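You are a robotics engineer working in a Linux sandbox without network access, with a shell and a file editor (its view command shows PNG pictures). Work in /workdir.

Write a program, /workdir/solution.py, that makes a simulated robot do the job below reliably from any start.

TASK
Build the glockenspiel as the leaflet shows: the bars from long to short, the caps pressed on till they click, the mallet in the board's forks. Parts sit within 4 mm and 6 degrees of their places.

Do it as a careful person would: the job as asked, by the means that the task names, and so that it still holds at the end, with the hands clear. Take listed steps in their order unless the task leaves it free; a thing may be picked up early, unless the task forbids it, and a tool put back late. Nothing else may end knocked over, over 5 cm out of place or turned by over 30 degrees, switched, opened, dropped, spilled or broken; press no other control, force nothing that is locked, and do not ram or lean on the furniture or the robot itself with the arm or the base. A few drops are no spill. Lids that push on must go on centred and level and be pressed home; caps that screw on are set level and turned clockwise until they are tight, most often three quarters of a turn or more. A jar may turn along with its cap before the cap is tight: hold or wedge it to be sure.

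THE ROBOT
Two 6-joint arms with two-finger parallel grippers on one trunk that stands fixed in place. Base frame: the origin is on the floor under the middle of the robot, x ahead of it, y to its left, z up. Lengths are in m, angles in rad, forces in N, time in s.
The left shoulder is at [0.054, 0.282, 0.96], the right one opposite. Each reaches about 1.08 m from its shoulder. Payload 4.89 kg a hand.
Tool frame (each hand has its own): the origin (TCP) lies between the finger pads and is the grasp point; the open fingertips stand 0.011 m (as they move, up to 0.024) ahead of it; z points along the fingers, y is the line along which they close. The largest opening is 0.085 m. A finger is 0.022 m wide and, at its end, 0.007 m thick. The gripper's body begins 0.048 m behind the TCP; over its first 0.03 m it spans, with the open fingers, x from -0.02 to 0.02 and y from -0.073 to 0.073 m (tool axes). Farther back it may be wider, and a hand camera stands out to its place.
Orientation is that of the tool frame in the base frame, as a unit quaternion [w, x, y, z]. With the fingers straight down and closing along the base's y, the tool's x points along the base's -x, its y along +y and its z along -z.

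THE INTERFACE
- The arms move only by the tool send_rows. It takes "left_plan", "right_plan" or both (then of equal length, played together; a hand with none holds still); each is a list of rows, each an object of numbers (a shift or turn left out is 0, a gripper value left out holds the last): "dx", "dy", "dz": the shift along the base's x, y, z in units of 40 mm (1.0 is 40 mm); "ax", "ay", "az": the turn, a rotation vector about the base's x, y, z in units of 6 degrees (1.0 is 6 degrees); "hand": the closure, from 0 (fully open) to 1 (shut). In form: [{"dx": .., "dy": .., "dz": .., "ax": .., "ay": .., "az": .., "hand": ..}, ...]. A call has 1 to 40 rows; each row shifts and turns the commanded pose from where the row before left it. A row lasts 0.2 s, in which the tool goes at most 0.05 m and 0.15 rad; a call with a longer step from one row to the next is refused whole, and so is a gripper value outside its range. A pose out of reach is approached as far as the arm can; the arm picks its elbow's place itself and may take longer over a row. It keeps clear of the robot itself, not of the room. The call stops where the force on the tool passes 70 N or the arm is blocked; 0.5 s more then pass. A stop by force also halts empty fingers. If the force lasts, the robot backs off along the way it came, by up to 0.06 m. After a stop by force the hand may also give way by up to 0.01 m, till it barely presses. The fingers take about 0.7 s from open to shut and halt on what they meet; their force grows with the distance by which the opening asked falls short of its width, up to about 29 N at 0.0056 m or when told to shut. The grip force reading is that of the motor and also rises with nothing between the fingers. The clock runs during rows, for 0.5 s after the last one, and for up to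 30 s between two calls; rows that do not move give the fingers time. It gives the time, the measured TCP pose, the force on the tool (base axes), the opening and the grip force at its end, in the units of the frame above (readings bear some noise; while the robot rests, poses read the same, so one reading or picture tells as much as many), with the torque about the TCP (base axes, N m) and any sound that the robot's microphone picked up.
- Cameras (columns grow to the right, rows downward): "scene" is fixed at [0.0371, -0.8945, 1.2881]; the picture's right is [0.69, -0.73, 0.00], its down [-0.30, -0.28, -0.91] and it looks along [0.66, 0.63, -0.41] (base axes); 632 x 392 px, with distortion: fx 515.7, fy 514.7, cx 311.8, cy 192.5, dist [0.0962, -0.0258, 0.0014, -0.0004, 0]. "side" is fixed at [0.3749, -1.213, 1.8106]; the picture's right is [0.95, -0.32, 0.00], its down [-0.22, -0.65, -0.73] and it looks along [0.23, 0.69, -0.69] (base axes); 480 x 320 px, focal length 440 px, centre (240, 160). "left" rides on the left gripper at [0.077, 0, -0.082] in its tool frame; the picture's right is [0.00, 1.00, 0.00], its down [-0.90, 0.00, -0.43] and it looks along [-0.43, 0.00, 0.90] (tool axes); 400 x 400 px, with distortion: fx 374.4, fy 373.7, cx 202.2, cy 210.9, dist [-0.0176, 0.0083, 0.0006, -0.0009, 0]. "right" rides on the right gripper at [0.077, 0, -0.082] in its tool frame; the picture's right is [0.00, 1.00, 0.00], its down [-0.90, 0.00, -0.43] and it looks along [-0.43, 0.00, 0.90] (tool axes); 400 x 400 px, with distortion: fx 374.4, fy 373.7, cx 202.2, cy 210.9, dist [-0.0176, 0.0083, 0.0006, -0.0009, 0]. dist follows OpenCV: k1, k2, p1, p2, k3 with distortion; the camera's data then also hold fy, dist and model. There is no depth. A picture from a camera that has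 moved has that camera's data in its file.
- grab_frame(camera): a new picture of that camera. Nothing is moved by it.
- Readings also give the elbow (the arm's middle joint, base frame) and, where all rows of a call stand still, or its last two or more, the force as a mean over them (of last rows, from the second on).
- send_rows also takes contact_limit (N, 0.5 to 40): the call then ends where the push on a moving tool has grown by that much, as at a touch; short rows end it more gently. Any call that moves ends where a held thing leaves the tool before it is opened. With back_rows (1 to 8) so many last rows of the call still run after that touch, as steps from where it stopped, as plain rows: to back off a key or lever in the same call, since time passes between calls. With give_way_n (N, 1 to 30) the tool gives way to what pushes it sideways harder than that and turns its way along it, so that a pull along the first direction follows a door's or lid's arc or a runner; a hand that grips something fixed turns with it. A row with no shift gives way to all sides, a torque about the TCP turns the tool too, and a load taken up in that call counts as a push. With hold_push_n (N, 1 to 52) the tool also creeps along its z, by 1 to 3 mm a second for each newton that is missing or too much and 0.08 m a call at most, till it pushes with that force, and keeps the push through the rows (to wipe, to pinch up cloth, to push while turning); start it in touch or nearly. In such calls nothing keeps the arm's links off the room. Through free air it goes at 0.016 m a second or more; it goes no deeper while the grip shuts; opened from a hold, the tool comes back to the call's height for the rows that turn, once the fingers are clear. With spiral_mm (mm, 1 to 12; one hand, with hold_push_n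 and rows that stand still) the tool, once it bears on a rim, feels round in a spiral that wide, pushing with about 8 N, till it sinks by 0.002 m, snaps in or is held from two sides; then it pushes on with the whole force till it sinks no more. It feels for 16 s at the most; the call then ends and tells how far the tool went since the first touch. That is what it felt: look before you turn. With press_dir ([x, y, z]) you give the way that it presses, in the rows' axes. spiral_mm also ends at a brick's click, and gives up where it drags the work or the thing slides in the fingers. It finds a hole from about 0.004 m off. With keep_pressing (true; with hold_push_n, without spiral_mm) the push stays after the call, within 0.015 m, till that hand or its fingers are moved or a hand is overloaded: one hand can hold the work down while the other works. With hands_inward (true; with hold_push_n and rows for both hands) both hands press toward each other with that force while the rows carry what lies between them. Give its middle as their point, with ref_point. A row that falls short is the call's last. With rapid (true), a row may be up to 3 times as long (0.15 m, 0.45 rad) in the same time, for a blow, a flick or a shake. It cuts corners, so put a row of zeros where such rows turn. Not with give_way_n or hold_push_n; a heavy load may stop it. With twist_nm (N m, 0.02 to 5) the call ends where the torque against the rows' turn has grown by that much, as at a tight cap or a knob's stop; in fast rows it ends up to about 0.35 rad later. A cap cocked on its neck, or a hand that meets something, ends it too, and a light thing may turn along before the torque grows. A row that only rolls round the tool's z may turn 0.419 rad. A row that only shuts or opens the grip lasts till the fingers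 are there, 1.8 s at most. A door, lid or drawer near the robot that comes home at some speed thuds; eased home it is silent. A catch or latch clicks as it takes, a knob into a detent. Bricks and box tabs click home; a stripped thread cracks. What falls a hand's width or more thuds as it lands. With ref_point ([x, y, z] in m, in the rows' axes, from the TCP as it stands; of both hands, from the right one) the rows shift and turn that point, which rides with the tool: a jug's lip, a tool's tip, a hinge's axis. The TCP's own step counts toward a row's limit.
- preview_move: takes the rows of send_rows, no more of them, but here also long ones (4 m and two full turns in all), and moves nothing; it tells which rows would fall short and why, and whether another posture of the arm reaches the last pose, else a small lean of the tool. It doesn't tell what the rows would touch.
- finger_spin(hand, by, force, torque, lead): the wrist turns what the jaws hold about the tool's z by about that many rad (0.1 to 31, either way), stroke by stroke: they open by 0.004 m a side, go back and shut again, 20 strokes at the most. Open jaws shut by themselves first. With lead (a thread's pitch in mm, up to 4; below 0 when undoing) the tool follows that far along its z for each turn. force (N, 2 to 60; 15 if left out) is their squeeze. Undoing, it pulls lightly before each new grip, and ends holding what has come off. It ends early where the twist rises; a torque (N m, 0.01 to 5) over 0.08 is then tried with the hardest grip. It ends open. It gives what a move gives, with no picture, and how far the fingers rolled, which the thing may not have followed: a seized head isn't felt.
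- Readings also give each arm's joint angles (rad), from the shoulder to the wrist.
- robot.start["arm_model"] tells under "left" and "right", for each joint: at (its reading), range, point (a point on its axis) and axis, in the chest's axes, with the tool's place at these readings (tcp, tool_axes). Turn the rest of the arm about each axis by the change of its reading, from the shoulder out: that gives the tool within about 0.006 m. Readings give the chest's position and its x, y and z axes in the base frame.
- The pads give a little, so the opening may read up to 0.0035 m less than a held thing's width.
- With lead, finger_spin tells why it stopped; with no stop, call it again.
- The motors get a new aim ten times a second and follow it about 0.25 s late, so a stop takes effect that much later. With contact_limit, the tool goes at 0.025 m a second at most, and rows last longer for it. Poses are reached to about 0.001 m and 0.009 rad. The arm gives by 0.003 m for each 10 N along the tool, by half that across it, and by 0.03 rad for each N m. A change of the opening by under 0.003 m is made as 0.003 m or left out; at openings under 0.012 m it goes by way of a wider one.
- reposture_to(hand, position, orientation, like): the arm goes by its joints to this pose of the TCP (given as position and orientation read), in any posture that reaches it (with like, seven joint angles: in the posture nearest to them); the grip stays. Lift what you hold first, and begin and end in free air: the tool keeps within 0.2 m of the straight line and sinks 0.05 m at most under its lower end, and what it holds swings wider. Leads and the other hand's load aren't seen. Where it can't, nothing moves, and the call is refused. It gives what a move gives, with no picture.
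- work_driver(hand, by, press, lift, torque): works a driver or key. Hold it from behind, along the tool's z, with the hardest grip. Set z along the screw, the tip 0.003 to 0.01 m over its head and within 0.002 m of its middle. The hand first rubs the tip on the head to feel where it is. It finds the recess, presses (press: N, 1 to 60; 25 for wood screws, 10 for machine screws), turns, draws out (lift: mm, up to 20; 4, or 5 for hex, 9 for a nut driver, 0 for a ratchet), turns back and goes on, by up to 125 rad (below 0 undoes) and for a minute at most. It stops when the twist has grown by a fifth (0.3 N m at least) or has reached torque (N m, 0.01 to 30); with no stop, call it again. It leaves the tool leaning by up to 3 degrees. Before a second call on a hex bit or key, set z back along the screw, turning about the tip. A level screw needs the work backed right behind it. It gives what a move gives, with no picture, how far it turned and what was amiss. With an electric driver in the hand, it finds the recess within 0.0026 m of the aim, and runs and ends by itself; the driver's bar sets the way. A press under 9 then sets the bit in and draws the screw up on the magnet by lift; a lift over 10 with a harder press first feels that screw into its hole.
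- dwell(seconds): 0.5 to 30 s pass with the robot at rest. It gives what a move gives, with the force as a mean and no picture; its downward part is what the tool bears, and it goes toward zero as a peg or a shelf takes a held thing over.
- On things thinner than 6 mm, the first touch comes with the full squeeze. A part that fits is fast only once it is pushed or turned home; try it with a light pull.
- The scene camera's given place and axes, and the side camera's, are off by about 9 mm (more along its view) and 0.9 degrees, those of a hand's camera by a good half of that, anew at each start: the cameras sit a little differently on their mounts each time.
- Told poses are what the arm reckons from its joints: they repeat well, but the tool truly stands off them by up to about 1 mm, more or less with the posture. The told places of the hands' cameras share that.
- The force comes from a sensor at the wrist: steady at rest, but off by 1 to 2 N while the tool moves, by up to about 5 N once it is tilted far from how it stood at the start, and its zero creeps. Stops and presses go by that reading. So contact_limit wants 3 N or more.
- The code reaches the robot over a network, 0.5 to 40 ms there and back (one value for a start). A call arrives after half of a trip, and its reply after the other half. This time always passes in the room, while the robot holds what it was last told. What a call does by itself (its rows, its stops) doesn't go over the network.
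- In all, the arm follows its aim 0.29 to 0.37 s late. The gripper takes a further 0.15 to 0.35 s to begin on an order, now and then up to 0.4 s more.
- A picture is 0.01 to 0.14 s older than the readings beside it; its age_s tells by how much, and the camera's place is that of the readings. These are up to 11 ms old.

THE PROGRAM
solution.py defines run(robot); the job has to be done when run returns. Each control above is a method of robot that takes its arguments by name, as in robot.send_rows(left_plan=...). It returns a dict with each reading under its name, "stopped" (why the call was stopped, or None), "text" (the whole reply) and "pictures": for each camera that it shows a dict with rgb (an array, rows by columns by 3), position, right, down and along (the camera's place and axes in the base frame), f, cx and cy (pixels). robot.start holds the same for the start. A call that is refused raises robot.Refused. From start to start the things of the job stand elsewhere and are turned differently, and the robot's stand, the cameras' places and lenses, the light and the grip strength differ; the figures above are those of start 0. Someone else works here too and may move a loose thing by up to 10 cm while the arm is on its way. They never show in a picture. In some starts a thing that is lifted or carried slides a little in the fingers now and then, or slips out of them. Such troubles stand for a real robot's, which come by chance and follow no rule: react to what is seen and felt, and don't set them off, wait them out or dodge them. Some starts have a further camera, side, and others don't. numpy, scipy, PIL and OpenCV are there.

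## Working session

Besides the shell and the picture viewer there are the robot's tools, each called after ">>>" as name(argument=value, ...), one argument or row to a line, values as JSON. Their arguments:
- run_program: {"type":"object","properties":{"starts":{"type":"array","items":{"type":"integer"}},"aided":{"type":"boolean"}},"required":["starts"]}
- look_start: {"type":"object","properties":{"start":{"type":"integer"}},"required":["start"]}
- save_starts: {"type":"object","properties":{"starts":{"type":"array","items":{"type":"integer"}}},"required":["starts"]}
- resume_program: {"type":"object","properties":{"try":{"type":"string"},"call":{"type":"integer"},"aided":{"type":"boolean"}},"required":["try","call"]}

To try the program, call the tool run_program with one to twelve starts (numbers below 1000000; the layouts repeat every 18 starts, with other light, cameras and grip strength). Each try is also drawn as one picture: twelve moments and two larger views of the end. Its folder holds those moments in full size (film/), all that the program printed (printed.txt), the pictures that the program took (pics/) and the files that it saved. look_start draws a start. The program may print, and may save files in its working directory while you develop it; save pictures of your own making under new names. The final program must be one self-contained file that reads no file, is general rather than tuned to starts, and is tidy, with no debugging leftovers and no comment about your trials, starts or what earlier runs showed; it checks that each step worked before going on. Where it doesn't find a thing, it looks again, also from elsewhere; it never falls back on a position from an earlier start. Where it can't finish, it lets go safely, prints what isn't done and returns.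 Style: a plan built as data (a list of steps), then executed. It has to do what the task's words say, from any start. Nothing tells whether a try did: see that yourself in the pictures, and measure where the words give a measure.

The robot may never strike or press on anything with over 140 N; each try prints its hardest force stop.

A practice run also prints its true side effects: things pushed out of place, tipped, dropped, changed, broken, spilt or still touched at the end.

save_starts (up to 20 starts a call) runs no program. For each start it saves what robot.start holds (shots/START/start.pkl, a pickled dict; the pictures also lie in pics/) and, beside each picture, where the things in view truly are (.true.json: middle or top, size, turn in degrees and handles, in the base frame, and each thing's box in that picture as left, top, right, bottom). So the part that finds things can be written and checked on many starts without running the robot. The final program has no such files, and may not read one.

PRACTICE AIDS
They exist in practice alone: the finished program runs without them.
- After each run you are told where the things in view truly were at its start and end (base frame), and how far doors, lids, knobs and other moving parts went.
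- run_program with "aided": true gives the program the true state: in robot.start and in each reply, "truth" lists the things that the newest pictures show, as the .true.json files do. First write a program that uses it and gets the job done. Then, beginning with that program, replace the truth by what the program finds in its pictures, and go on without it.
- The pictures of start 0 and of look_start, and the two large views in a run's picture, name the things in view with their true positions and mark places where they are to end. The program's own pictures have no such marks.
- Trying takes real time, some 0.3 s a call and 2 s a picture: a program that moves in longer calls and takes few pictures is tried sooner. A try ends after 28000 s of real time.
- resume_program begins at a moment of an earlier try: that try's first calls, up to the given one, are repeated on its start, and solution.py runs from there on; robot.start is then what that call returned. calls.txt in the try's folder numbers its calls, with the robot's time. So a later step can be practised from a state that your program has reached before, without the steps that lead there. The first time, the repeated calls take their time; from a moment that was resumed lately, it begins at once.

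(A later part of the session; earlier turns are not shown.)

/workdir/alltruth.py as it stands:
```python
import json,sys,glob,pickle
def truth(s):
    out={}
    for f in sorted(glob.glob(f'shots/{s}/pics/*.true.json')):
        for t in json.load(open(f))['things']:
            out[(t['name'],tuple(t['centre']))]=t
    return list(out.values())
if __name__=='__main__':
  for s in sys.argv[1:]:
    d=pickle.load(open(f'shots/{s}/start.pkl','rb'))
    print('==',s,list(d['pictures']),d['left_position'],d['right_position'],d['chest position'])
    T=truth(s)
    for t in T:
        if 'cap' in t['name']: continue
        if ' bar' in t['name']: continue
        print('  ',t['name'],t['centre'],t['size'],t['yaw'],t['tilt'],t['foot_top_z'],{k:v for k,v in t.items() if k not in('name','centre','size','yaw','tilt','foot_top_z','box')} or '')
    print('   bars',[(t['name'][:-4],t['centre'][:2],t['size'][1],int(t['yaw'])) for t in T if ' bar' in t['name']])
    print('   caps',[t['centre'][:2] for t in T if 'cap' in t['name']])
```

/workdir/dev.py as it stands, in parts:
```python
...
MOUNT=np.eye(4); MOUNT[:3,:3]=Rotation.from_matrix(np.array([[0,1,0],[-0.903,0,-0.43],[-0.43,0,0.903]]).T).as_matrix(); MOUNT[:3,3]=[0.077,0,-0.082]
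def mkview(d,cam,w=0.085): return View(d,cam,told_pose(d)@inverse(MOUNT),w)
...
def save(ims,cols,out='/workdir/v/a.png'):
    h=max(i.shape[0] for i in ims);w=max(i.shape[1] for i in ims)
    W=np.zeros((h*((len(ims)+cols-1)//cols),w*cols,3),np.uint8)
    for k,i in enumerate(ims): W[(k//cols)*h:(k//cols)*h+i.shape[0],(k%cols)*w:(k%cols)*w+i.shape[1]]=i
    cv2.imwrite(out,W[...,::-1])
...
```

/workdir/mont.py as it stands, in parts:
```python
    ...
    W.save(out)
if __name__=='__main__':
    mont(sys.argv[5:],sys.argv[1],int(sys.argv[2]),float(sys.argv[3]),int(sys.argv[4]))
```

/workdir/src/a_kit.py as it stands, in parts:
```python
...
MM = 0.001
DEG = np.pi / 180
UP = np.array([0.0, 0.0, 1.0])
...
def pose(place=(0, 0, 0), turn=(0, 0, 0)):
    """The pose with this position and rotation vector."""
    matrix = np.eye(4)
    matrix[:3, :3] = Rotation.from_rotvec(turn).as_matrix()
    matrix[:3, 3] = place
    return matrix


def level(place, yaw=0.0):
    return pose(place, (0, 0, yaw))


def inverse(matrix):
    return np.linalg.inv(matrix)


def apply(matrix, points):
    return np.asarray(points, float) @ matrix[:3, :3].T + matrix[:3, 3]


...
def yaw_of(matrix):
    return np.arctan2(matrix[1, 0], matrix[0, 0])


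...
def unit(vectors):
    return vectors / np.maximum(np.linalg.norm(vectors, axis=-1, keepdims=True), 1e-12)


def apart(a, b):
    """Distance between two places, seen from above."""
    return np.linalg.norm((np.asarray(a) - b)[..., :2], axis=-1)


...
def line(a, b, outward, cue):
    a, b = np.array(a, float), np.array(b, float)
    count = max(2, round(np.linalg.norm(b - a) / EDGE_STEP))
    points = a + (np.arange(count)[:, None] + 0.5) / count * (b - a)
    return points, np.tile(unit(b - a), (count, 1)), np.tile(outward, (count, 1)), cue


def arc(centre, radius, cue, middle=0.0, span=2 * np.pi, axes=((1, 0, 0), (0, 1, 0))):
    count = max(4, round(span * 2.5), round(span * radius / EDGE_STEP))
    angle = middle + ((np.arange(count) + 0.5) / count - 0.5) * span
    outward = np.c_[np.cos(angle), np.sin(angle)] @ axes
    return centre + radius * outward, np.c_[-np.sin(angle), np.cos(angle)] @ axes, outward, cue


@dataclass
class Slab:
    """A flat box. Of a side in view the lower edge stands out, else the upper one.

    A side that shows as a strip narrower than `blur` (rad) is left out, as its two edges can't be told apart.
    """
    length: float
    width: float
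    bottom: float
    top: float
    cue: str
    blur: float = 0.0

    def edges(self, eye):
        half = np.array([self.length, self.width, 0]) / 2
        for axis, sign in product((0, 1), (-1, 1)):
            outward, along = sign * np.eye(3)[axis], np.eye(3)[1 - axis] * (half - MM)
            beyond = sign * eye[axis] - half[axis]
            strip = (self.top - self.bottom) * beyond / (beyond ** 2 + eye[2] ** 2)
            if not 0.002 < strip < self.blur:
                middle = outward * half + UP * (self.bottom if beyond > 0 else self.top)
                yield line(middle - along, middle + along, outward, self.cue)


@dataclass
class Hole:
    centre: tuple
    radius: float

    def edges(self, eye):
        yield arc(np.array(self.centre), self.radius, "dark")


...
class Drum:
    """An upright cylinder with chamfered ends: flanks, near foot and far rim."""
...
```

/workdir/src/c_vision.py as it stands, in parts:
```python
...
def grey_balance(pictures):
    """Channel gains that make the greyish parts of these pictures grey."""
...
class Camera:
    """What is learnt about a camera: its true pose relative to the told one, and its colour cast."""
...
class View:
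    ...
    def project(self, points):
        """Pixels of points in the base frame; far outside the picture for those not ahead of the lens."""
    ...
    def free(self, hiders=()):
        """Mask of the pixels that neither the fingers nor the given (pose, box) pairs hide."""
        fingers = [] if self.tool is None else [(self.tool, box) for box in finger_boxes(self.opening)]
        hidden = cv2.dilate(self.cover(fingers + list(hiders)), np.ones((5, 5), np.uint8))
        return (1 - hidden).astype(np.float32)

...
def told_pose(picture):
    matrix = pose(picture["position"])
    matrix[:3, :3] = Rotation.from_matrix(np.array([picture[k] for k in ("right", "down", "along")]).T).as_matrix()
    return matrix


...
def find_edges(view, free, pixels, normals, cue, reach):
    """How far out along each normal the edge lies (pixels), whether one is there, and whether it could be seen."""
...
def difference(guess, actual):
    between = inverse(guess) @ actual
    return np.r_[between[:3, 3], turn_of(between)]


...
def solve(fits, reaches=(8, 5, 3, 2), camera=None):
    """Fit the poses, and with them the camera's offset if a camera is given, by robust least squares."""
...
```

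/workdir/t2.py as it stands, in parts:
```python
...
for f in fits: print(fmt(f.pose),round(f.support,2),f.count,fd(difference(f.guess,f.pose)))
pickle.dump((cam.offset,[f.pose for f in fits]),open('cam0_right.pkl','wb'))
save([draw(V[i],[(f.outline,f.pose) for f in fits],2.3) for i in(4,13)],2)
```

```bash
cd /workdir && cat solution.py && cat lib1.py && cat t1.py && python3 alltruth.py 0 3 9 17 && ls runs runs/* shots/0 shots/0/pics
```

```text
import numpy as np, pickle
from scipy.spatial.transform import Rotation as Rot
def q2R(q): return Rot.from_quat([q[1],q[2],q[3],q[0]]).as_matrix()
DOWN=np.diag([-1.,1,-1])
def Rz(a): return Rot.from_euler('z',a,degrees=True).as_matrix()
def Ry(a): return Rot.from_euler('y',a,degrees=True).as_matrix()
class Bot:
    def __init__(s,robot):
        s.r=robot; s.last=robot.start; s.n=0; s.shots=[]
    def pose(s,h): return np.array(s.last[h+'_position']),q2R(s.last[h+'_orientation'])
    def rows(s,h,p,R,grip=None,step=0.04,n=None):
        p0,R0=s.pose(h); d=np.array(p)-p0; rv=Rot.from_matrix(R@R0.T).as_rotvec()
        n=n or int(max(1,np.ceil(np.linalg.norm(d)/step),np.ceil(np.linalg.norm(rv)/0.13)))
        row=dict(zip(['dx','dy','dz','ax','ay','az'],map(float,np.r_[d/n/0.04,np.degrees(rv)/n/6])))
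        if grip is not None: row['hand']=grip
        return [dict(row) for _ in range(n)]
    def send(s,h,rows,**k):
        s.last=s.r.send_rows(**{h+'_plan':rows},**k); return s.last
    def go(s,h,p,R,grip=None,step=0.04,**k):
        r=s.send(h,s.rows(h,p,R,grip,step),**k)
        p1,R1=s.pose(h)
        print('go',h,np.round(p,4),'err',np.round((p1-p)*1000,1),np.round(np.degrees(Rot.from_matrix(R1@R.T).as_rotvec()),2),r['stopped'],'F',r[h+'_contact_force'],'w',r[h+'_width'],'t',r['time_s'],list(r['pictures']) if r.get('pictures') else None)
        return r
    def pic(s,c):
        r=s.r.grab_frame(camera=c)
        d=dict(r['pictures'][c]); d['reading']={k:v for k,v in r.items() if k not in('pictures',)}
        d['cam']=c
        s.shots.append(d); return d
    def save(s): pickle.dump(s.shots,open('shots.pkl','wb'))
def Rx(a): return Rot.from_euler('x',a,degrees=True).as_matrix()
class Bot2(Bot):
    def __init__(s,robot):
        super().__init__(robot); s.aim={h:s.pose(h) for h in('left','right')}
    def mk(s,h,p,R,step):
        p0,R0=s.aim[h]; d=np.array(p)-p0; rv=Rot.from_matrix(R@R0.T).as_rotvec()
        n=int(max(1,np.ceil(np.linalg.norm(d)/step),np.ceil(np.linalg.norm(rv)/0.13)))
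        s.aim[h]=(np.array(p),R)
        return [dict(zip(['dx','dy','dz','ax','ay','az'],map(float,np.r_[d/n/0.04,np.degrees(rv)/n/6]))) for _ in range(n)]
    def path(s,h,ps,step=0.04,**k):
        rows=[]
        for p,R in ps: rows+=s.mk(h,p,R,step)
        return s.send(h,rows,**k)
    def err(s,h,p,R):
        p1,R1=s.pose(h); return p1-p,Rot.from_matrix(R1@R.T).as_rotvec()
    def show(s,tag,h,p,R):
        e,r=s.err(h,p,R); print(tag,np.round(e*1000,1),np.round(np.degrees(r),2),s.last['stopped'] or '')
def run(robot):
    b=Bot2(robot); h='left'; rng=np.random.default_rng(0)
    P=np.array([0.86,0.0,0.85]); R=Rz(-7)@Ry(-20)@DOWN
    b.path(h,[(P,R)]); b.show('--far',h,P,R)
    def trial(tag,away,step,zeros=0,n=6,**k):
        out=[]
        for i in range(n):
            d,r=away()
            rows=b.mk(h,P+d,Rot.from_rotvec(np.radians(r)).as_matrix()@R,0.04)+[{'dx':0}]*2+b.mk(h,P,R,step)+[{'dx':0}]*zeros
            b.send(h,rows,**k); e,r=b.err(h,P,R); out.append(np.r_[e*1000,np.degrees(r)])
        out=np.array(out); print(tag,'mean',np.round(out.mean(0),2),'sd',np.round(out.std(0),2))
    U=lambda: (lambda v:v/np.linalg.norm(v))(rng.normal(size=3))
    Z=np.zeros(3)
    trial('A v10 1row',lambda:(np.array([0,0,0.01]),Z),0.04)
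    trial('B v10 5row',lambda:(np.array([0,0,0.01]),Z),0.002)
    trial('B2 v10 20row',lambda:(np.array([0,0,0.01]),Z),0.0005)
    trial('B3 v4 1row',lambda:(np.array([0,0,0.004]),Z),0.04)
    trial('D rnd 1row',lambda:(0.01*U(),Z),0.04)
    trial('E rnd zeros',lambda:(0.01*U(),Z),0.04,5)
    trial('E2 rnd slow',lambda:(0.006*U(),Z),0.0005)
    trial('F fix rot',lambda:(np.array([0,0,0.01]),np.array([0,0,2.])),0.04)
    trial('F2 fix rot slow',lambda:(np.array([0,0,0.01]),np.array([0,0,2.])),0.001)
    trial('F3 fix -rot slow',lambda:(np.array([0,0,0.01]),np.array([0,0,-2.])),0.001)
    trial('G rnd rot',lambda:(0.01*U(),2*U()),0.04)
    trial('G2 rnd rot slow',lambda:(0.01*U(),2*U()),0.001)
    trial('A v10 1row',lambda:(np.array([0,0,0.01]),Z),0.04)
    trial('C v10 cl',lambda:(np.array([0,0,0.01]),Z),0.002,contact_limit=5)
    trial('A v10 1row',lambda:(np.array([0,0,0.01]),Z),0.04)
import numpy as np, pickle
from scipy.spatial.transform import Rotation as Rot
def q2R(q): return Rot.from_quat([q[1],q[2],q[3],q[0]]).as_matrix()
DOWN=np.diag([-1.,1,-1])
def Rz(a): return Rot.from_euler('z',a,degrees=True).as_matrix()
def Ry(a): return Rot.from_euler('y',a,degrees=True).as_matrix()
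class Bot:
    def __init__(s,robot):
        s.r=robot; s.last=robot.start; s.n=0; s.shots=[]
    def pose(s,h): return np.array(s.last[h+'_position']),q2R(s.last[h+'_orientation'])
    def rows(s,h,p,R,grip=None,step=0.04,n=None):
        p0,R0=s.pose(h); d=np.array(p)-p0; rv=Rot.from_matrix(R@R0.T).as_rotvec()
        n=n or int(max(1,np.ceil(np.linalg.norm(d)/step),np.ceil(np.linalg.norm(rv)/0.13)))
        row=dict(zip(['dx','dy','dz','ax','ay','az'],map(float,np.r_[d/n/0.04,np.degrees(rv)/n/6])))
        if grip is not None: row['hand']=grip
        return [dict(row) for _ in range(n)]
    def send(s,h,rows,**k):
        s.last=s.r.send_rows(**{h+'_plan':rows},**k); return s.last
    def go(s,h,p,R,grip=None,step=0.04,**k):
        r=s.send(h,s.rows(h,p,R,grip,step),**k)
        p1,R1=s.pose(h)
        print('go',h,np.round(p,4),'err',np.round((p1-p)*1000,1),np.round(np.degrees(Rot.from_matrix(R1@R.T).as_rotvec()),2),r['stopped'],'F',r[h+'_contact_force'],'w',r[h+'_width'],'t',r['time_s'],list(r['pictures']) if r.get('pictures') else None)
        return r
    def pic(s,c):
        r=s.r.grab_frame(camera=c)
        d=dict(r['pictures'][c]); d['reading']={k:v for k,v in r.items() if k not in('pictures',)}
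        d['cam']=c
        s.shots.append(d); return d
    def save(s): pickle.dump(s.shots,open('shots.pkl','wb'))
def Rx(a): return Rot.from_euler('x',a,degrees=True).as_matrix()
class Bot2(Bot):
    def __init__(s,robot):
        super().__init__(robot); s.aim={h:s.pose(h) for h in('left','right')}
    def mk(s,h,p,R,step):
        p0,R0=s.aim[h]; d=np.array(p)-p0; rv=Rot.from_matrix(R@R0.T).as_rotvec()
        n=int(max(1,np.ceil(np.linalg.norm(d)/step),np.ceil(np.linalg.norm(rv)/0.13)))
        s.aim[h]=(np.array(p),R)
        return [dict(zip(['dx','dy','dz','ax','ay','az'],map(float,np.r_[d/n/0.04,np.degrees(rv)/n/6]))) for _ in range(n)]
    def path(s,h,ps,step=0.04,**k):
        rows=[]
        for p,R in ps: rows+=s.mk(h,p,R,step)
        return s.send(h,rows,**k)
    def err(s,h,p,R):
        p1,R1=s.pose(h); return p1-p,Rot.from_matrix(R1@R.T).as_rotvec()
    def show(s,tag,h,p,R):
        e,r=s.err(h,p,R); print(tag,np.round(e*1000,1),np.round(np.degrees(r),2),s.last['stopped'] or '')
from dev import *
from alltruth import truth
S=pickle.load(open('model_shots.pkl','rb'))
T={t['name']:t for t in truth(0)}
cam=Camera(gains=grey_balance(S[:9])); print(cam.gains)
V=[mkview(d,cam) for d in S[:9]]
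def barol(c,L,W=0.025,r=0.003,hs=None): 
    hs=hs or 0.276*L
    return [Slab(L,W,0,0.005,c,0.016),Hole((hs,0,0.005),r),Hole((-hs,0,0.005),r)]
names='red orange yellow green teal blue purple pink'.split()
fits=[]
for i,c in enumerate(names):
    t=T[c+' bar']; L=0.1594-i*0.0067
    fits.append(Fit(barol(c,L),level(t['centre'][:2]+[0.732],np.radians(t['yaw']+90)),slack(3,3,0.1,2),V))
solve(fits,(16,12,8,5,3,2,2),cam)
print(fd(difference(np.eye(4),cam.offset)))
for f in fits: print(fmt(f.pose),round(f.support,2),f.count,fd(difference(f.guess,f.pose)))
for v in V:
    print([ '%.2f'%np.median(sight(v,v.free(),f.outline[:1],f.pose,2).misses(v,f.pose)) for f in fits if v in f.views],[ '%.2f'%np.median(sight(v,v.free(),f.outline[1:],f.pose,2).misses(v,f.pose)) for f in fits if v in f.views])
pickle.dump(cam.offset,open('cam0_left.pkl','wb'))
save([draw(V[i],[(f.outline,f.pose) for f in fits],2.3,True) for i in(1,6)],2)
== 0 ['scene', 'right', 'left', 'side'] [0.6771, 0.2606, 1.0461] [0.5138, -0.3283, 1.0284] [-0.0, 0.0, 0.96]
   glockenspiel board [0.827, -0.09, 0.735] [0.31, 0.225, 0.031] -93.0 0 [0.72, 0.751] 
   red felted rail [0.769, -0.329, 0.739] [0.294, 0.016, 0.038] -178.0 0 [0.72, 0.758] 
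   green felted rail [0.881, -0.572, 0.736] [0.294, 0.016, 0.032] -76.0 0 [0.72, 0.752] 
   mallet [0.662, -0.013, 0.741] [0.204, 0.022, 0.022] -96.0 9 [0.729, 0.754] 
   bars [('red', [0.717, 0.245], 0.159, -98), ('orange', [0.97, 0.206], 0.153, -90), ('yellow', [0.701, 0.136], 0.146, -98), ('green', [0.97, 0.316], 0.139, -90), ('teal', [0.97, 0.151], 0.133, -90), ('blue', [0.725, 0.299], 0.126, -98), ('purple', [0.97, 0.261], 0.119, -90), ('pink', [0.709, 0.19], 0.112, -98)]
   caps [[0.677, -0.386], [0.758, -0.42], [0.813, -0.366], [0.723, -0.387]]
== 3 ['scene', 'right', 'left', 'side'] [0.5591, 0.2904, 1.0187] [0.6496, -0.2826, 0.9892] [0.0001, 0.0001, 0.9602]
   glockenspiel board [0.876, 0.009, 0.735] [0.31, 0.225, 0.031] -96.0 0 [0.72, 0.751] 
   red felted rail [0.829, -0.195, 0.739] [0.294, 0.016, 0.038] -2.0 0 [0.72, 0.758] 
   green felted rail [0.829, -0.28, 0.736] [0.294, 0.016, 0.032] -3.0 0 [0.72, 0.752] 
   mallet [0.641, -0.063, 0.741] [0.204, 0.022, 0.022] -92.0 9 [0.729, 0.754] 
   bars [('red', [0.722, 0.372], 0.159, -91), ('orange', [0.936, 0.301], 0.153, -82), ('yellow', [0.721, 0.262], 0.146, -91), ('green', [0.92, 0.409], 0.139, -82), ('teal', [0.944, 0.246], 0.133, -82), ('blue', [0.723, 0.427], 0.126, -91), ('purple', [0.928, 0.355], 0.119, -82), ('pink', [0.722, 0.317], 0.112, -91)]
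   caps [[0.826, -0.364], [0.68, -0.343], [0.632, -0.232], [0.717, -0.36]]
== 9 ['scene', 'right', 'left', 'side'] [0.6312, 0.2918, 0.9976] [0.6468, -0.337, 0.986] [0.0, -0.0001, 0.9601]
   glockenspiel board [0.877, -0.016, 0.735] [0.31, 0.225, 0.031] -175.0 0 [0.72, 0.751] 
   red felted rail [0.861, -0.215, 0.739] [0.294, 0.016, 0.038] -8.0 0 [0.72, 0.758] 
   green felted rail [0.773, -0.334, 0.736] [0.294, 0.016, 0.032] 172.0 0 [0.72, 0.752] 
   mallet [0.656, -0.082, 0.741] [0.204, 0.022, 0.022] -79.0 9 [0.729, 0.754] 
   bars [('red', [0.716, 0.308], 0.159, -101), ('orange', [0.948, 0.232], 0.153, -110), ('yellow', [0.695, 0.2], 0.146, -101), ('green', [0.985, 0.336], 0.139, -110), ('teal', [0.929, 0.181], 0.133, -110), ('blue', [0.727, 0.362], 0.126, -101), ('purple', [0.966, 0.284], 0.119, -110), ('pink', [0.705, 0.254], 0.112, -101)]
   caps [[0.773, -0.453], [0.802, -0.492], [0.74, -0.477], [0.946, -0.416]]
== 17 ['scene', 'right', 'left', 'side'] [0.2082, 0.9123, 1.0366] [0.4678, 0.0769, 0.9995] [-0.0001, -0.0, 0.9601]
   glockenspiel board [0.66, 0.467, 0.735] [0.31, 0.225, 0.031] -38.0 0 [0.72, 0.751] 
   red felted rail [0.826, 0.32, 0.739] [0.294, 0.016, 0.038] 47.0 0 [0.72, 0.758] 
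   green felted rail [0.831, 0.216, 0.736] [0.294, 0.016, 0.032] 39.0 0 [0.72, 0.752] 
   mallet [0.524, 0.318, 0.741] [0.204, 0.022, 0.022] -41.0 9 [0.729, 0.754] 
   bars [('red', [0.315, 0.621], 0.159, -46), ('orange', [0.498, 0.72], 0.153, -51), ('yellow', [0.391, 0.542], 0.146, -46), ('green', [0.429, 0.806], 0.139, -51), ('teal', [0.532, 0.677], 0.133, -51), ('blue', [0.277, 0.661], 0.126, -46), ('purple', [0.464, 0.763], 0.119, -51), ('pink', [0.353, 0.582], 0.112, -46)]
   caps [[0.718, 0.177], [0.676, 0.215], [0.943, 0.163], [0.83, 0.015]]
runs:
002_start1
003_start0
004_start0
006_start0
007_start0
008_start0

runs/002_start1:
pics

runs/003_start0:
calls.txt
film
film.png
pics
printed.txt
shots.pkl
solution.py

runs/004_start0:
calls.txt
film
film.png
pics
printed.txt
shots.pkl
solution.py

runs/006_start0:
calls.txt
film
film.png
pics
printed.txt
shots.pkl
solution.py

runs/007_start0:
calls.txt
film
film.png
pics
printed.txt
shots.pkl
solution.py

runs/008_start0:
calls.txt
film
film.png
pics
printed.txt
solution.py

shots/0:
pics
start.pkl

shots/0/pics:
000_left.json
000_left.png
000_left.true.json
000_right.json
000_right.png
000_right.true.json
000_scene.json
000_scene.png
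000_scene.true.json
000_side.json
000_side.png
000_side.true.json
```

View /workdir/start0/pics/000_scene.png

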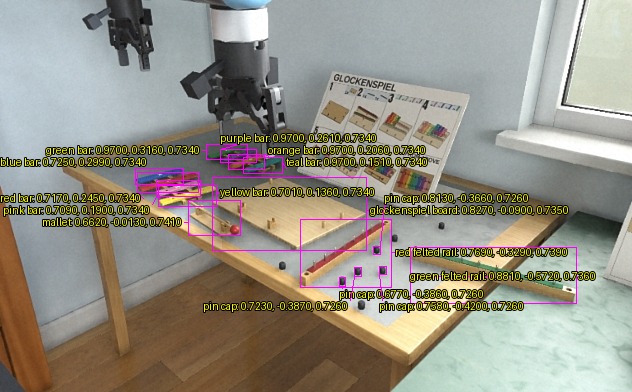

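View /workdir/start0/pics/000_side.png

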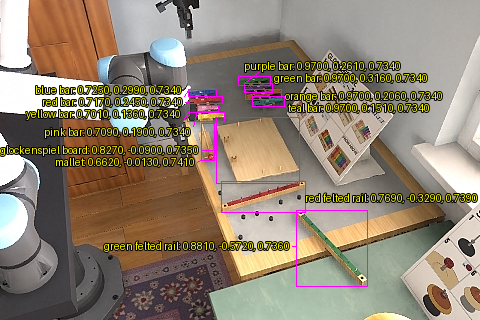

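```bash
cd /workdir && cat > t3.py <<'EOF'
from dev import *
S=pickle.load(open('model_shots.pkl','rb'))
for i,d in enumerate(S):
    t=told_pose(d)@inverse(MOUNT)
    print(i,d['cam'],np.round(t[:3,3],3),np.round(t[:3,2],2),np.round(t[:3,0],2))
save([d['rgb'] for d in S[9:]],6)
EOF
python3 t3.py
```

```text
0 left [0.683 0.218 0.882] [ 0. -0. -1.] [-1. -0. -0.]
1 left [0.713 0.199 0.856] [-0.  0. -1.] [ 0. -1. -0.]
2 left [0.713 0.234 0.855] [-0.  0. -1.] [0. 1. 0.]
3 left [0.73  0.232 0.853] [-0.24 -0.24 -0.94] [-0.66 -0.67  0.34]
4 left [0.659 0.271 0.863] [ 0.24 -0.24 -0.94] [-0.67  0.66 -0.34]
5 left [0.747 0.216 0.831] [-0.43 -0.   -0.9 ] [-0.9  -0.01  0.43]
6 left [0.672 0.216 0.828] [ 0.34  0.   -0.94] [-0.94 -0.   -0.34]
7 left [0.916 0.231 0.874] [ 0.17  0.   -0.99] [-0.99 -0.01 -0.17]
8 left [0.929 0.267 0.874] [ 0.13 -0.11 -0.99] [-0.76  0.63 -0.17]
9 right [ 0.732 -0.089  1.009] [-0.  0. -1.] [-1. -0.  0.]
10 right [ 0.788 -0.089  0.985] [-0.25  0.   -0.97] [-0.97 -0.    0.25]
11 right [ 0.813 -0.173  0.94 ] [ 0.01  0.09 -1.  ] [-0.17 -0.98 -0.09]
12 right [ 0.836 -0.2    0.828] [-0.  0. -1.] [-1.  0.  0.]
13 right [ 0.836 -0.224  0.826] [ 0.06  0.17 -0.98] [-0.34 -0.92 -0.18]
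14 right [0.811 0.02  0.822] [ 0.26 -0.   -0.97] [-0.97  0.   -0.26]
15 right [ 0.834 -0.012  0.823] [ 0.09  0.25 -0.97] [-0.33 -0.91 -0.26]
16 right [ 0.67  -0.09   0.884] [ 0. -0. -1.] [-1.    0.01 -0.  ]
17 right [ 0.622 -0.05   0.864] [ 0.34 -0.   -0.94] [-0.94  0.01 -0.34]
18 right [ 0.7   -0.08   0.884] [ 0.  0. -1.] [ 0. -1. -0.]
19 right [ 0.769 -0.394  0.956] [ 0.    0.01 -1.  ] [-0.   -1.   -0.01]
20 right [ 0.701 -0.37   0.83 ] [-0.    0.34 -0.94] [-0.   -0.94 -0.34]
21 right [ 0.84  -0.37   0.829] [-0.    0.34 -0.94] [-0.   -0.94 -0.34]
22 right [ 0.712 -0.329  0.838] [-0.  0. -1.] [-1.    0.01  0.  ]
23 right [ 0.721 -0.303  0.836] [-0.   -0.17 -0.99] [ 0.    0.99 -0.17]
24 right [ 0.777 -0.591  0.949] [ 0.16  0.03 -0.99] [-0.97 -0.17 -0.17]
25 right [ 0.826 -0.507  0.83 ] [ 0.33  0.06 -0.94] [-0.93 -0.16 -0.34]
26 right [ 0.85  -0.48   0.836] [ 0.11 -0.13 -0.99] [-0.63  0.76 -0.17]
```

View /workdir/v/a.png

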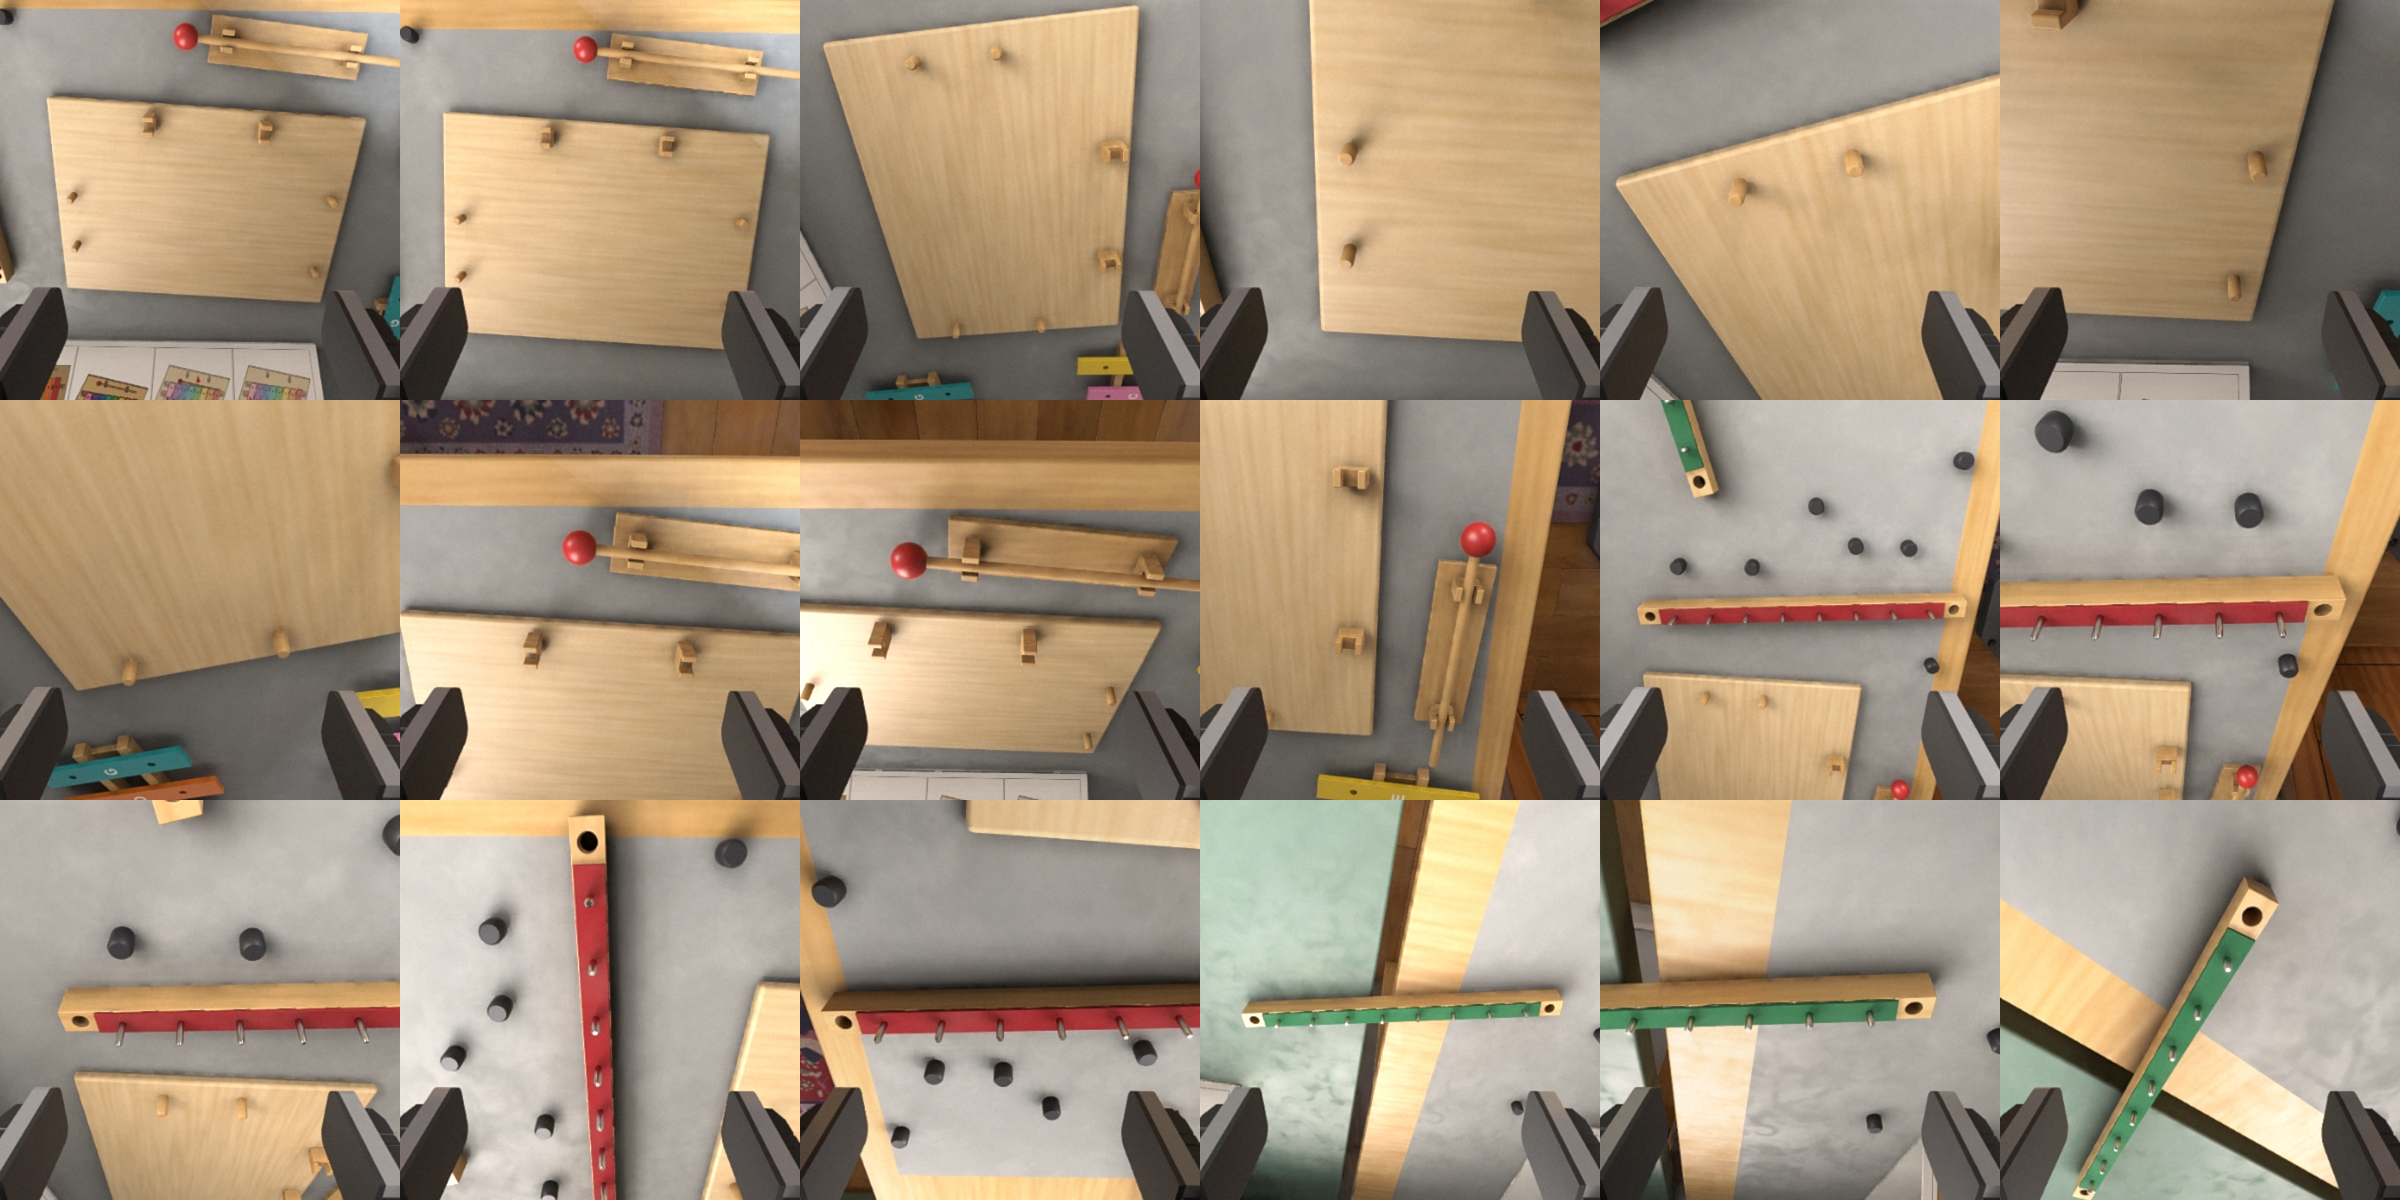

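```bash
cd /workdir && cat > t4.py <<'EOF'
from dev import *
S=pickle.load(open('model_shots.pkl','rb'))
off,poses=pickle.load(open('cam0_right.pkl','rb'))
cam=Camera(off,grey_balance(S[9:]))
V=[mkview(d,cam) for d in S]
B,RR,GR=poses[:3]
def crop(v,P,half=14,sc=14):
    c=v.project(np.array(P)); x0,y0=np.round(c-half).astype(int)
    if min(x0,y0)<0 or max(x0,y0)+2*half>400: return None,None
    im=cv2.resize(np.ascontiguousarray(v.picture['rgb'][y0:y0+2*half,x0:x0+2*half]),None,fx=sc,fy=sc,interpolation=cv2.INTER_CUBIC)
    f=lambda p:np.int32(((v.project(p)-[x0,y0]+0.5)*sc-0.5).round())
    return im,f
def circ(c,r): 
    a=np.linspace(0,6.283,40); return np.array(c)+r*np.c_[np.cos(a),np.sin(a),0*a]
if __name__=='__main__':
  ims=[]
  for (u,v_) in((136.5,47.7),(136.5,-11.7),(-136.5,63.5),(-136.5,-27.5)):
    for i in range(11,18):
        P=apply(B,np.array([u,v_,16])*MM)
        if np.linalg.norm(V[i].eye-P)>0.27: continue
        im,f=crop(V[i],P,22,9)
        if im is None: continue
        for z,r in((9,3.75),(23,3.75)):
            for p in f(apply(B,circ([u,v_,z],r)*MM)): cv2.circle(im,tuple(map(int,p)),1,(0,0,255),-1)
        cv2.putText(im,'%d %d %d'%(i,u,v_),(3,15),0,0.5,(0,0,0))
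        ims.append(im)
  save(ims,5)
EOF
python3 t4.py
```

```text
(no output)
```

View /workdir/v/a.png

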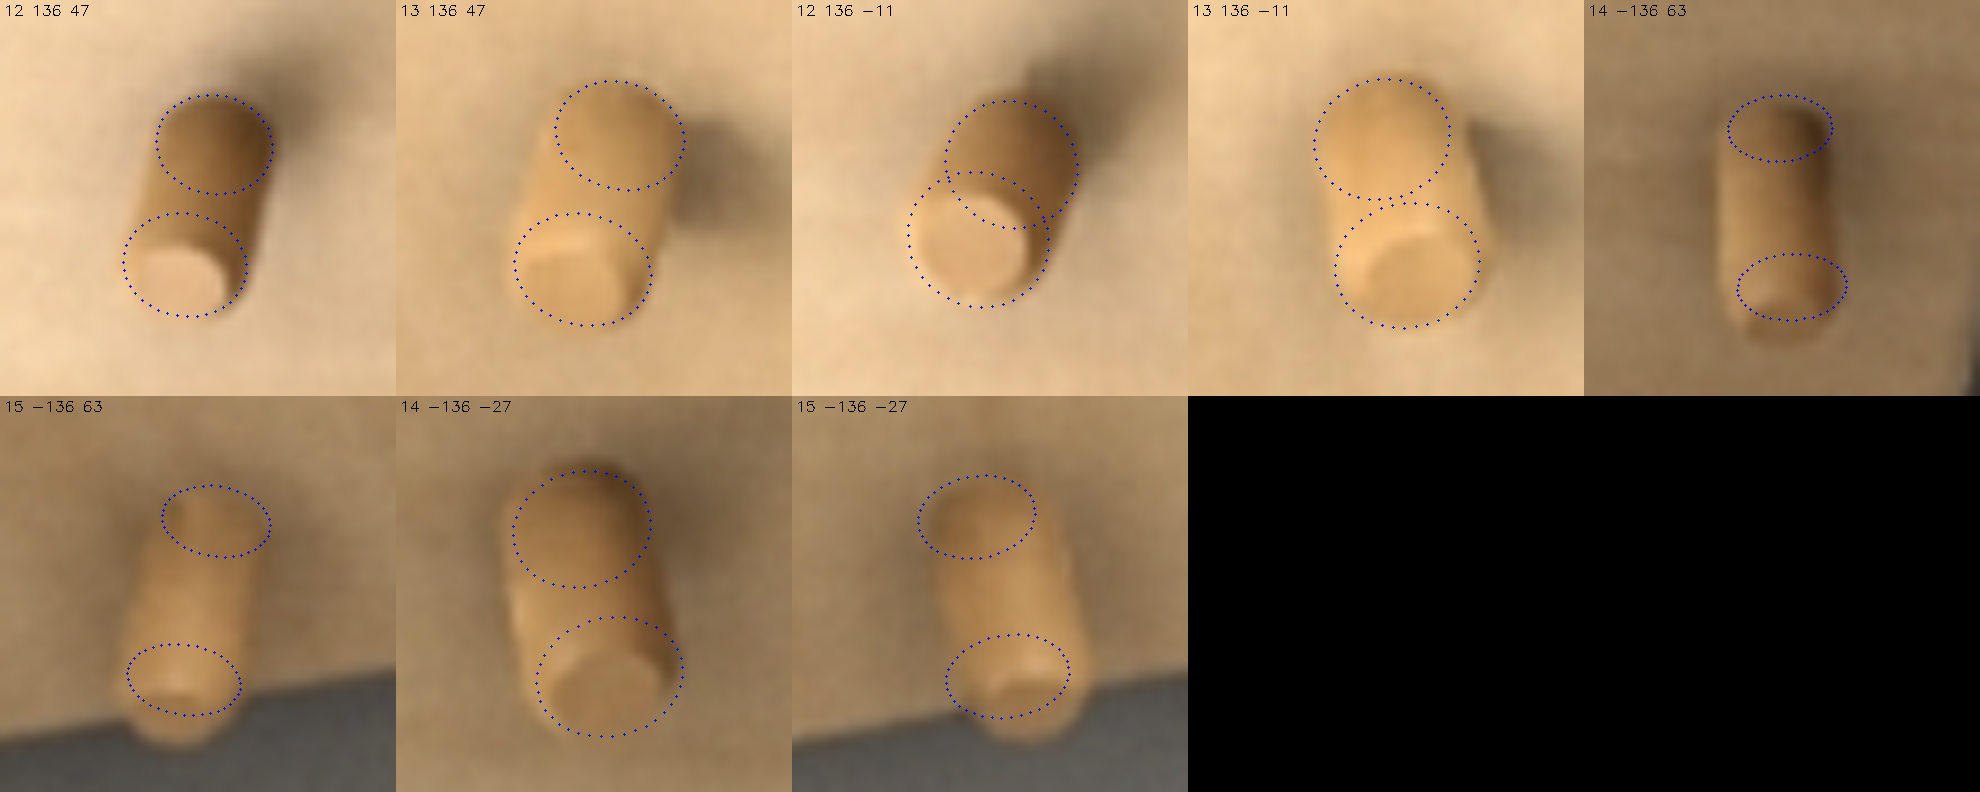

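```bash
cd /workdir && cat > t5.py <<'EOF'
from t4 import *
ims=[]
for i,c in((13,(155,112.5)),(12,(155,112.5)),(14,(-155,112.5)),(15,(-155,112.5)),(17,(-155,-112.5)),(18,(-155,-112.5)),(11,(155,-112.5)),(11,(155,112.5)),(9,(155,-112.5)),(9,(-155,-112.5))):
    im,f=crop(V[i],apply(B,np.array([*c,5])*MM),16,12)
    if im is None: continue
    for z in(0,9):
        for t in np.arange(0,15,1.):
            for p in([c[0]-np.sign(c[0])*t,c[1],z],[c[0],c[1]-np.sign(c[1])*t,z]):
                cv2.circle(im,tuple(map(int,f(apply(B,np.array(p)*MM)))),1,(0,0,255),-1)
    ims.append(im)
save(ims,5)
EOF
python3 t5.py
```

```text
(no output)
```

View /workdir/v/a.png

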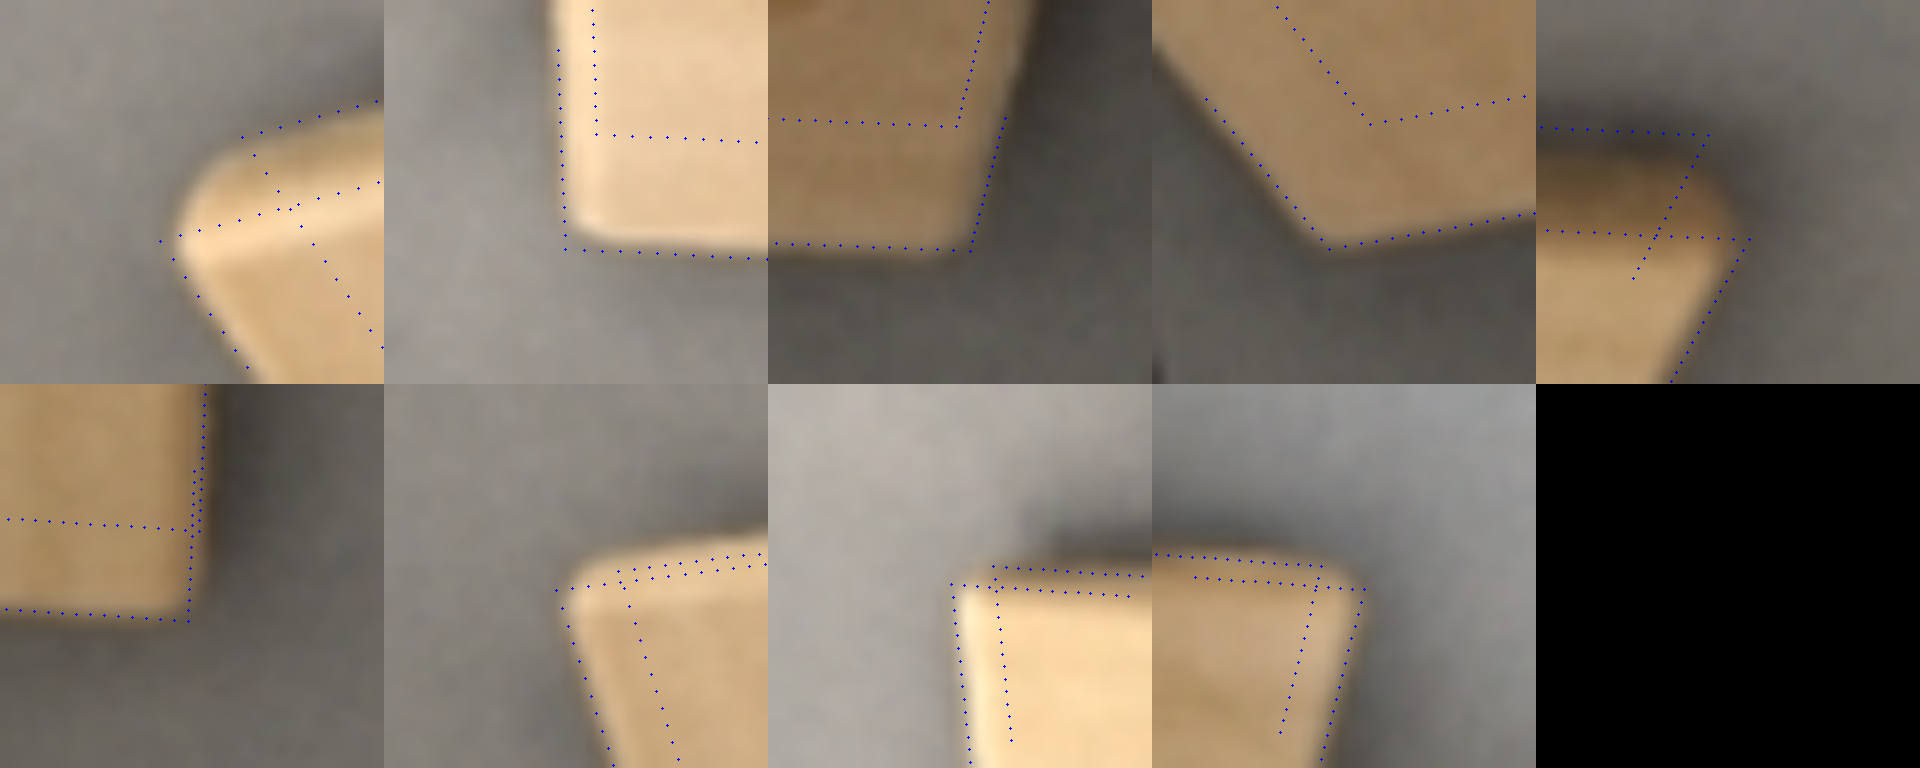

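```bash
cd /workdir && python3 - <<'EOF'
import re
s=open('src/a_kit.py').read()
a=s.index('@dataclass\nclass Slab'); b=s.index('@dataclass\nclass Hole')
s=s[:a]+'''@dataclass
class Slab:
    """The silhouette of a flat box with bevelled edges.

    A side that shows as a strip narrower than `blur` (rad) is left out, as its two edges can't be told apart.
    """
    length: float
    width: float
    bottom: float
    top: float
    cue: str
    bevel: float = 0.0
    blur: float = 0.0

    def edges(self, eye):
        half = np.array([self.length, self.width, 0]) / 2
        inset = np.array([1, 0, 0, 1]) * self.bevel
        height = np.array([self.top, self.top - self.bevel, self.bottom + self.bevel, self.bottom])
        for axis, sign in product((0, 1), (-1, 1)):
            outward, along = sign * np.eye(3)[axis], np.eye(3)[1 - axis] * (half - MM - self.bevel)
            angle = np.arctan2(half[axis] - inset - sign * eye[axis], eye[2] - height)
            outmost = angle.argmax()
            if not 0.002 < angle[outmost] - angle[0] < self.blur:
                middle = outward * (half - inset[outmost]) + UP * height[outmost]
                yield line(middle - along, middle + along, outward, self.cue)


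'''+s[b:]
s=s.replace('''class Hole:
    centre: tuple
    radius: float

    def edges(self, eye):
        yield arc(np.array(self.centre), self.radius, "dark")
''','''class Disc:
    """A level circle: the mouth of a hole or the top of a peg."""
    centre: tuple
    radius: float
    cue: str = "dark"

    def edges(self, eye):
        yield arc(np.array(self.centre), self.radius, self.cue)
''')
open('src/a_kit.py','w').write(s)
EOF
cat > pfit.py <<'EOF'
from dev import *
from scipy.optimize import least_squares
def allpts(ol,eye):
    E=[e for s in ol for e in s.edges(eye)]
    return E
def pfit(model,par,sig,reaches=(5,3,2,2),verbose=True):
    """model(p)->list of (outline,pose,views); camera offsets set inside model"""
    keys=list(par); x0=np.array([par[k] for k in keys],float); sg=np.array([sig.get(k,sig.get(k[:2],3)) for k in keys],float); x=x0.copy()
    masks={}
    for reach in reaches:
        items=model(dict(zip(keys,x))); corr=[]
        for oi,(ol,fp,views) in enumerate(items):
            for v in views:
                if id(v) not in masks: masks[id(v)]=v.free()
                eye=apply(inverse(fp),v.eye)
                for ei,(P,T,N,c) in enumerate(allpts(ol,eye)):
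                    px=v.project(apply(fp,P)); al=v.project(apply(fp,P+1e-4*T))-px; ou=v.project(apply(fp,P+1e-4*N))-px
                    n=unit(al)[:,::-1]*(1,-1); n*=np.sign((n*ou).sum(1))[:,None]
                    o,th,vis=find_edges(v,masks[id(v)],px,n,c,reach)
                    if th.any(): corr.append((oi,v,eye,ei,np.flatnonzero(th),len(P),(px+o[:,None]*n)[th],n[th],P[th]))
        def res(x):
            items=model(dict(zip(keys,x))); out=[]; cache={}
            for oi,v,eye,ei,idx,cnt,px,n,P0 in corr:
                ol,fp,_=items[oi]
                if (oi,id(v)) not in cache: cache[oi,id(v)]=allpts(ol,eye)
                E=cache[oi,id(v)]
                P=E[ei][0][idx] if ei<len(E) and len(E[ei][0])==cnt else P0
                out.append(((px-v.project(apply(fp,P)))*n).sum(1))
            return np.concatenate(out)
        for it in range(2):
            r=res(x); J=np.stack([(res(x+1e-3*np.eye(len(x))[i])-r)/1e-3 for i in range(len(x))],1)
            J[np.abs(J)>200]=0
            dx=np.zeros(len(x))
            for k in range(4):
                w=1/(1+((r+J@dx)/(reach/3))**2)**2
                H=J.T@(J*w[:,None])+np.diag(sg**-2); dx=-np.linalg.solve(H,J.T@(w*r)+(x-x0)/sg**2)
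            x=x+dx
    r=res(x); sd=np.sqrt(np.diag(np.linalg.inv(H)))
    if verbose:
        print('n',len(r),'mad',np.median(np.abs(r)).round(3))
        print('  '.join('%s=%.2f(%.2f)'%t for t in zip(keys,x,sd)))
    return dict(zip(keys,x))
def P6(p,n): return pose(np.array([p[n+k] for k in 'xyz'])*MM,np.array([p[n+k] for k in 'abc'])*DEG)
def P4(p,n,z=None): return level(np.array([p[n+'x'],p[n+'y'],p['tz']])*MM,p.get(n+'c',0)*DEG)
EOF
cat > t6.py <<'EOF'
from pfit import *
S=pickle.load(open('model_shots.pkl','rb'))
off,poses=pickle.load(open('cam0_right.pkl','rb'))
cam=Camera(off,grey_balance(S[9:])); V=[mkview(d,cam) for d in S]
par=dict(zip(['cam'+k for k in 'xyzabc'],difference(np.eye(4),off)/np.r_[[MM]*3,[DEG]*3]))
for n,T in zip(['B','R','G','k1','k2','k3','k4'],poses):
    par[n+'x'],par[n+'y']=T[:2,3]/MM
    if n in 'BRG': par[n+'c']=yaw_of(T)/DEG
par.update(tz=720,bl=310,bw=225,bt=9.5,bb=2,fl=254,fw=16,ft=22,hu=136.7,hz=20,hr=4.6,cr=6.5,ch=13)
def model(p):
    cam.offset=P6(p,'cam'); m=lambda *a:[x*MM for x in a]
    rail=lambda c:[Slab(*m(p['fl'],p['fw'],p['ft'],p['ft']),c)]+[Disc(m(s*p['hu'],0,p['hz']),p['hr']*MM) for s in(-1,1)]
    return [([Slab(*m(p['bl'],p['bw'],0,p['bt']),'warm',p['bb']*MM)],P4(p,'B'),V[9:22]),(rail('red'),P4(p,'R'),V[19:24]),(rail('green'),P4(p,'G'),V[24:])]+[([Drum(*m(p['cr'],p['ch'],1.5))],P4(p,k),V[19:24]) for k in('k1','k2','k3','k4')]
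p=pfit(model,par,{})
pickle.dump(p,open('p_right.pkl','wb'))
EOF
time python3 t6.py
```

```text
n 5806 mad 0.221
camx=2.79(0.07)  camy=-2.00(0.15)  camz=-7.01(0.21)  cama=-0.10(0.01)  camb=-0.19(0.01)  camc=-0.80(0.02)  Bx=827.27(0.04)  By=-89.35(0.04)  Bc=-93.23(0.02)  Rx=769.60(0.10)  Ry=-328.03(0.04)  Rc=2.36(0.03)  Gx=880.81(0.06)  Gy=-572.28(0.12)  Gc=-76.34(0.03)  k1x=677.40(0.09)  k1y=-385.47(0.13)  k2x=758.10(0.10)  k2y=-420.19(0.12)  k3x=813.16(0.11)  k3y=-366.19(0.14)  k4x=723.23(0.09)  k4y=-386.68(0.13)  tz=723.07(0.28)  bl=309.57(0.11)  bw=225.06(0.11)  bt=6.94(0.34)  bb=0.93(0.21)  fl=254.61(0.23)  fw=15.46(0.05)  ft=19.86(0.19)  hu=136.34(0.13)  hz=18.51(0.23)  hr=4.48(0.07)  cr=6.42(0.04)  ch=11.23(0.25)
real	0m7.025s
user	0m7.584s
sys	0m0.351s
```

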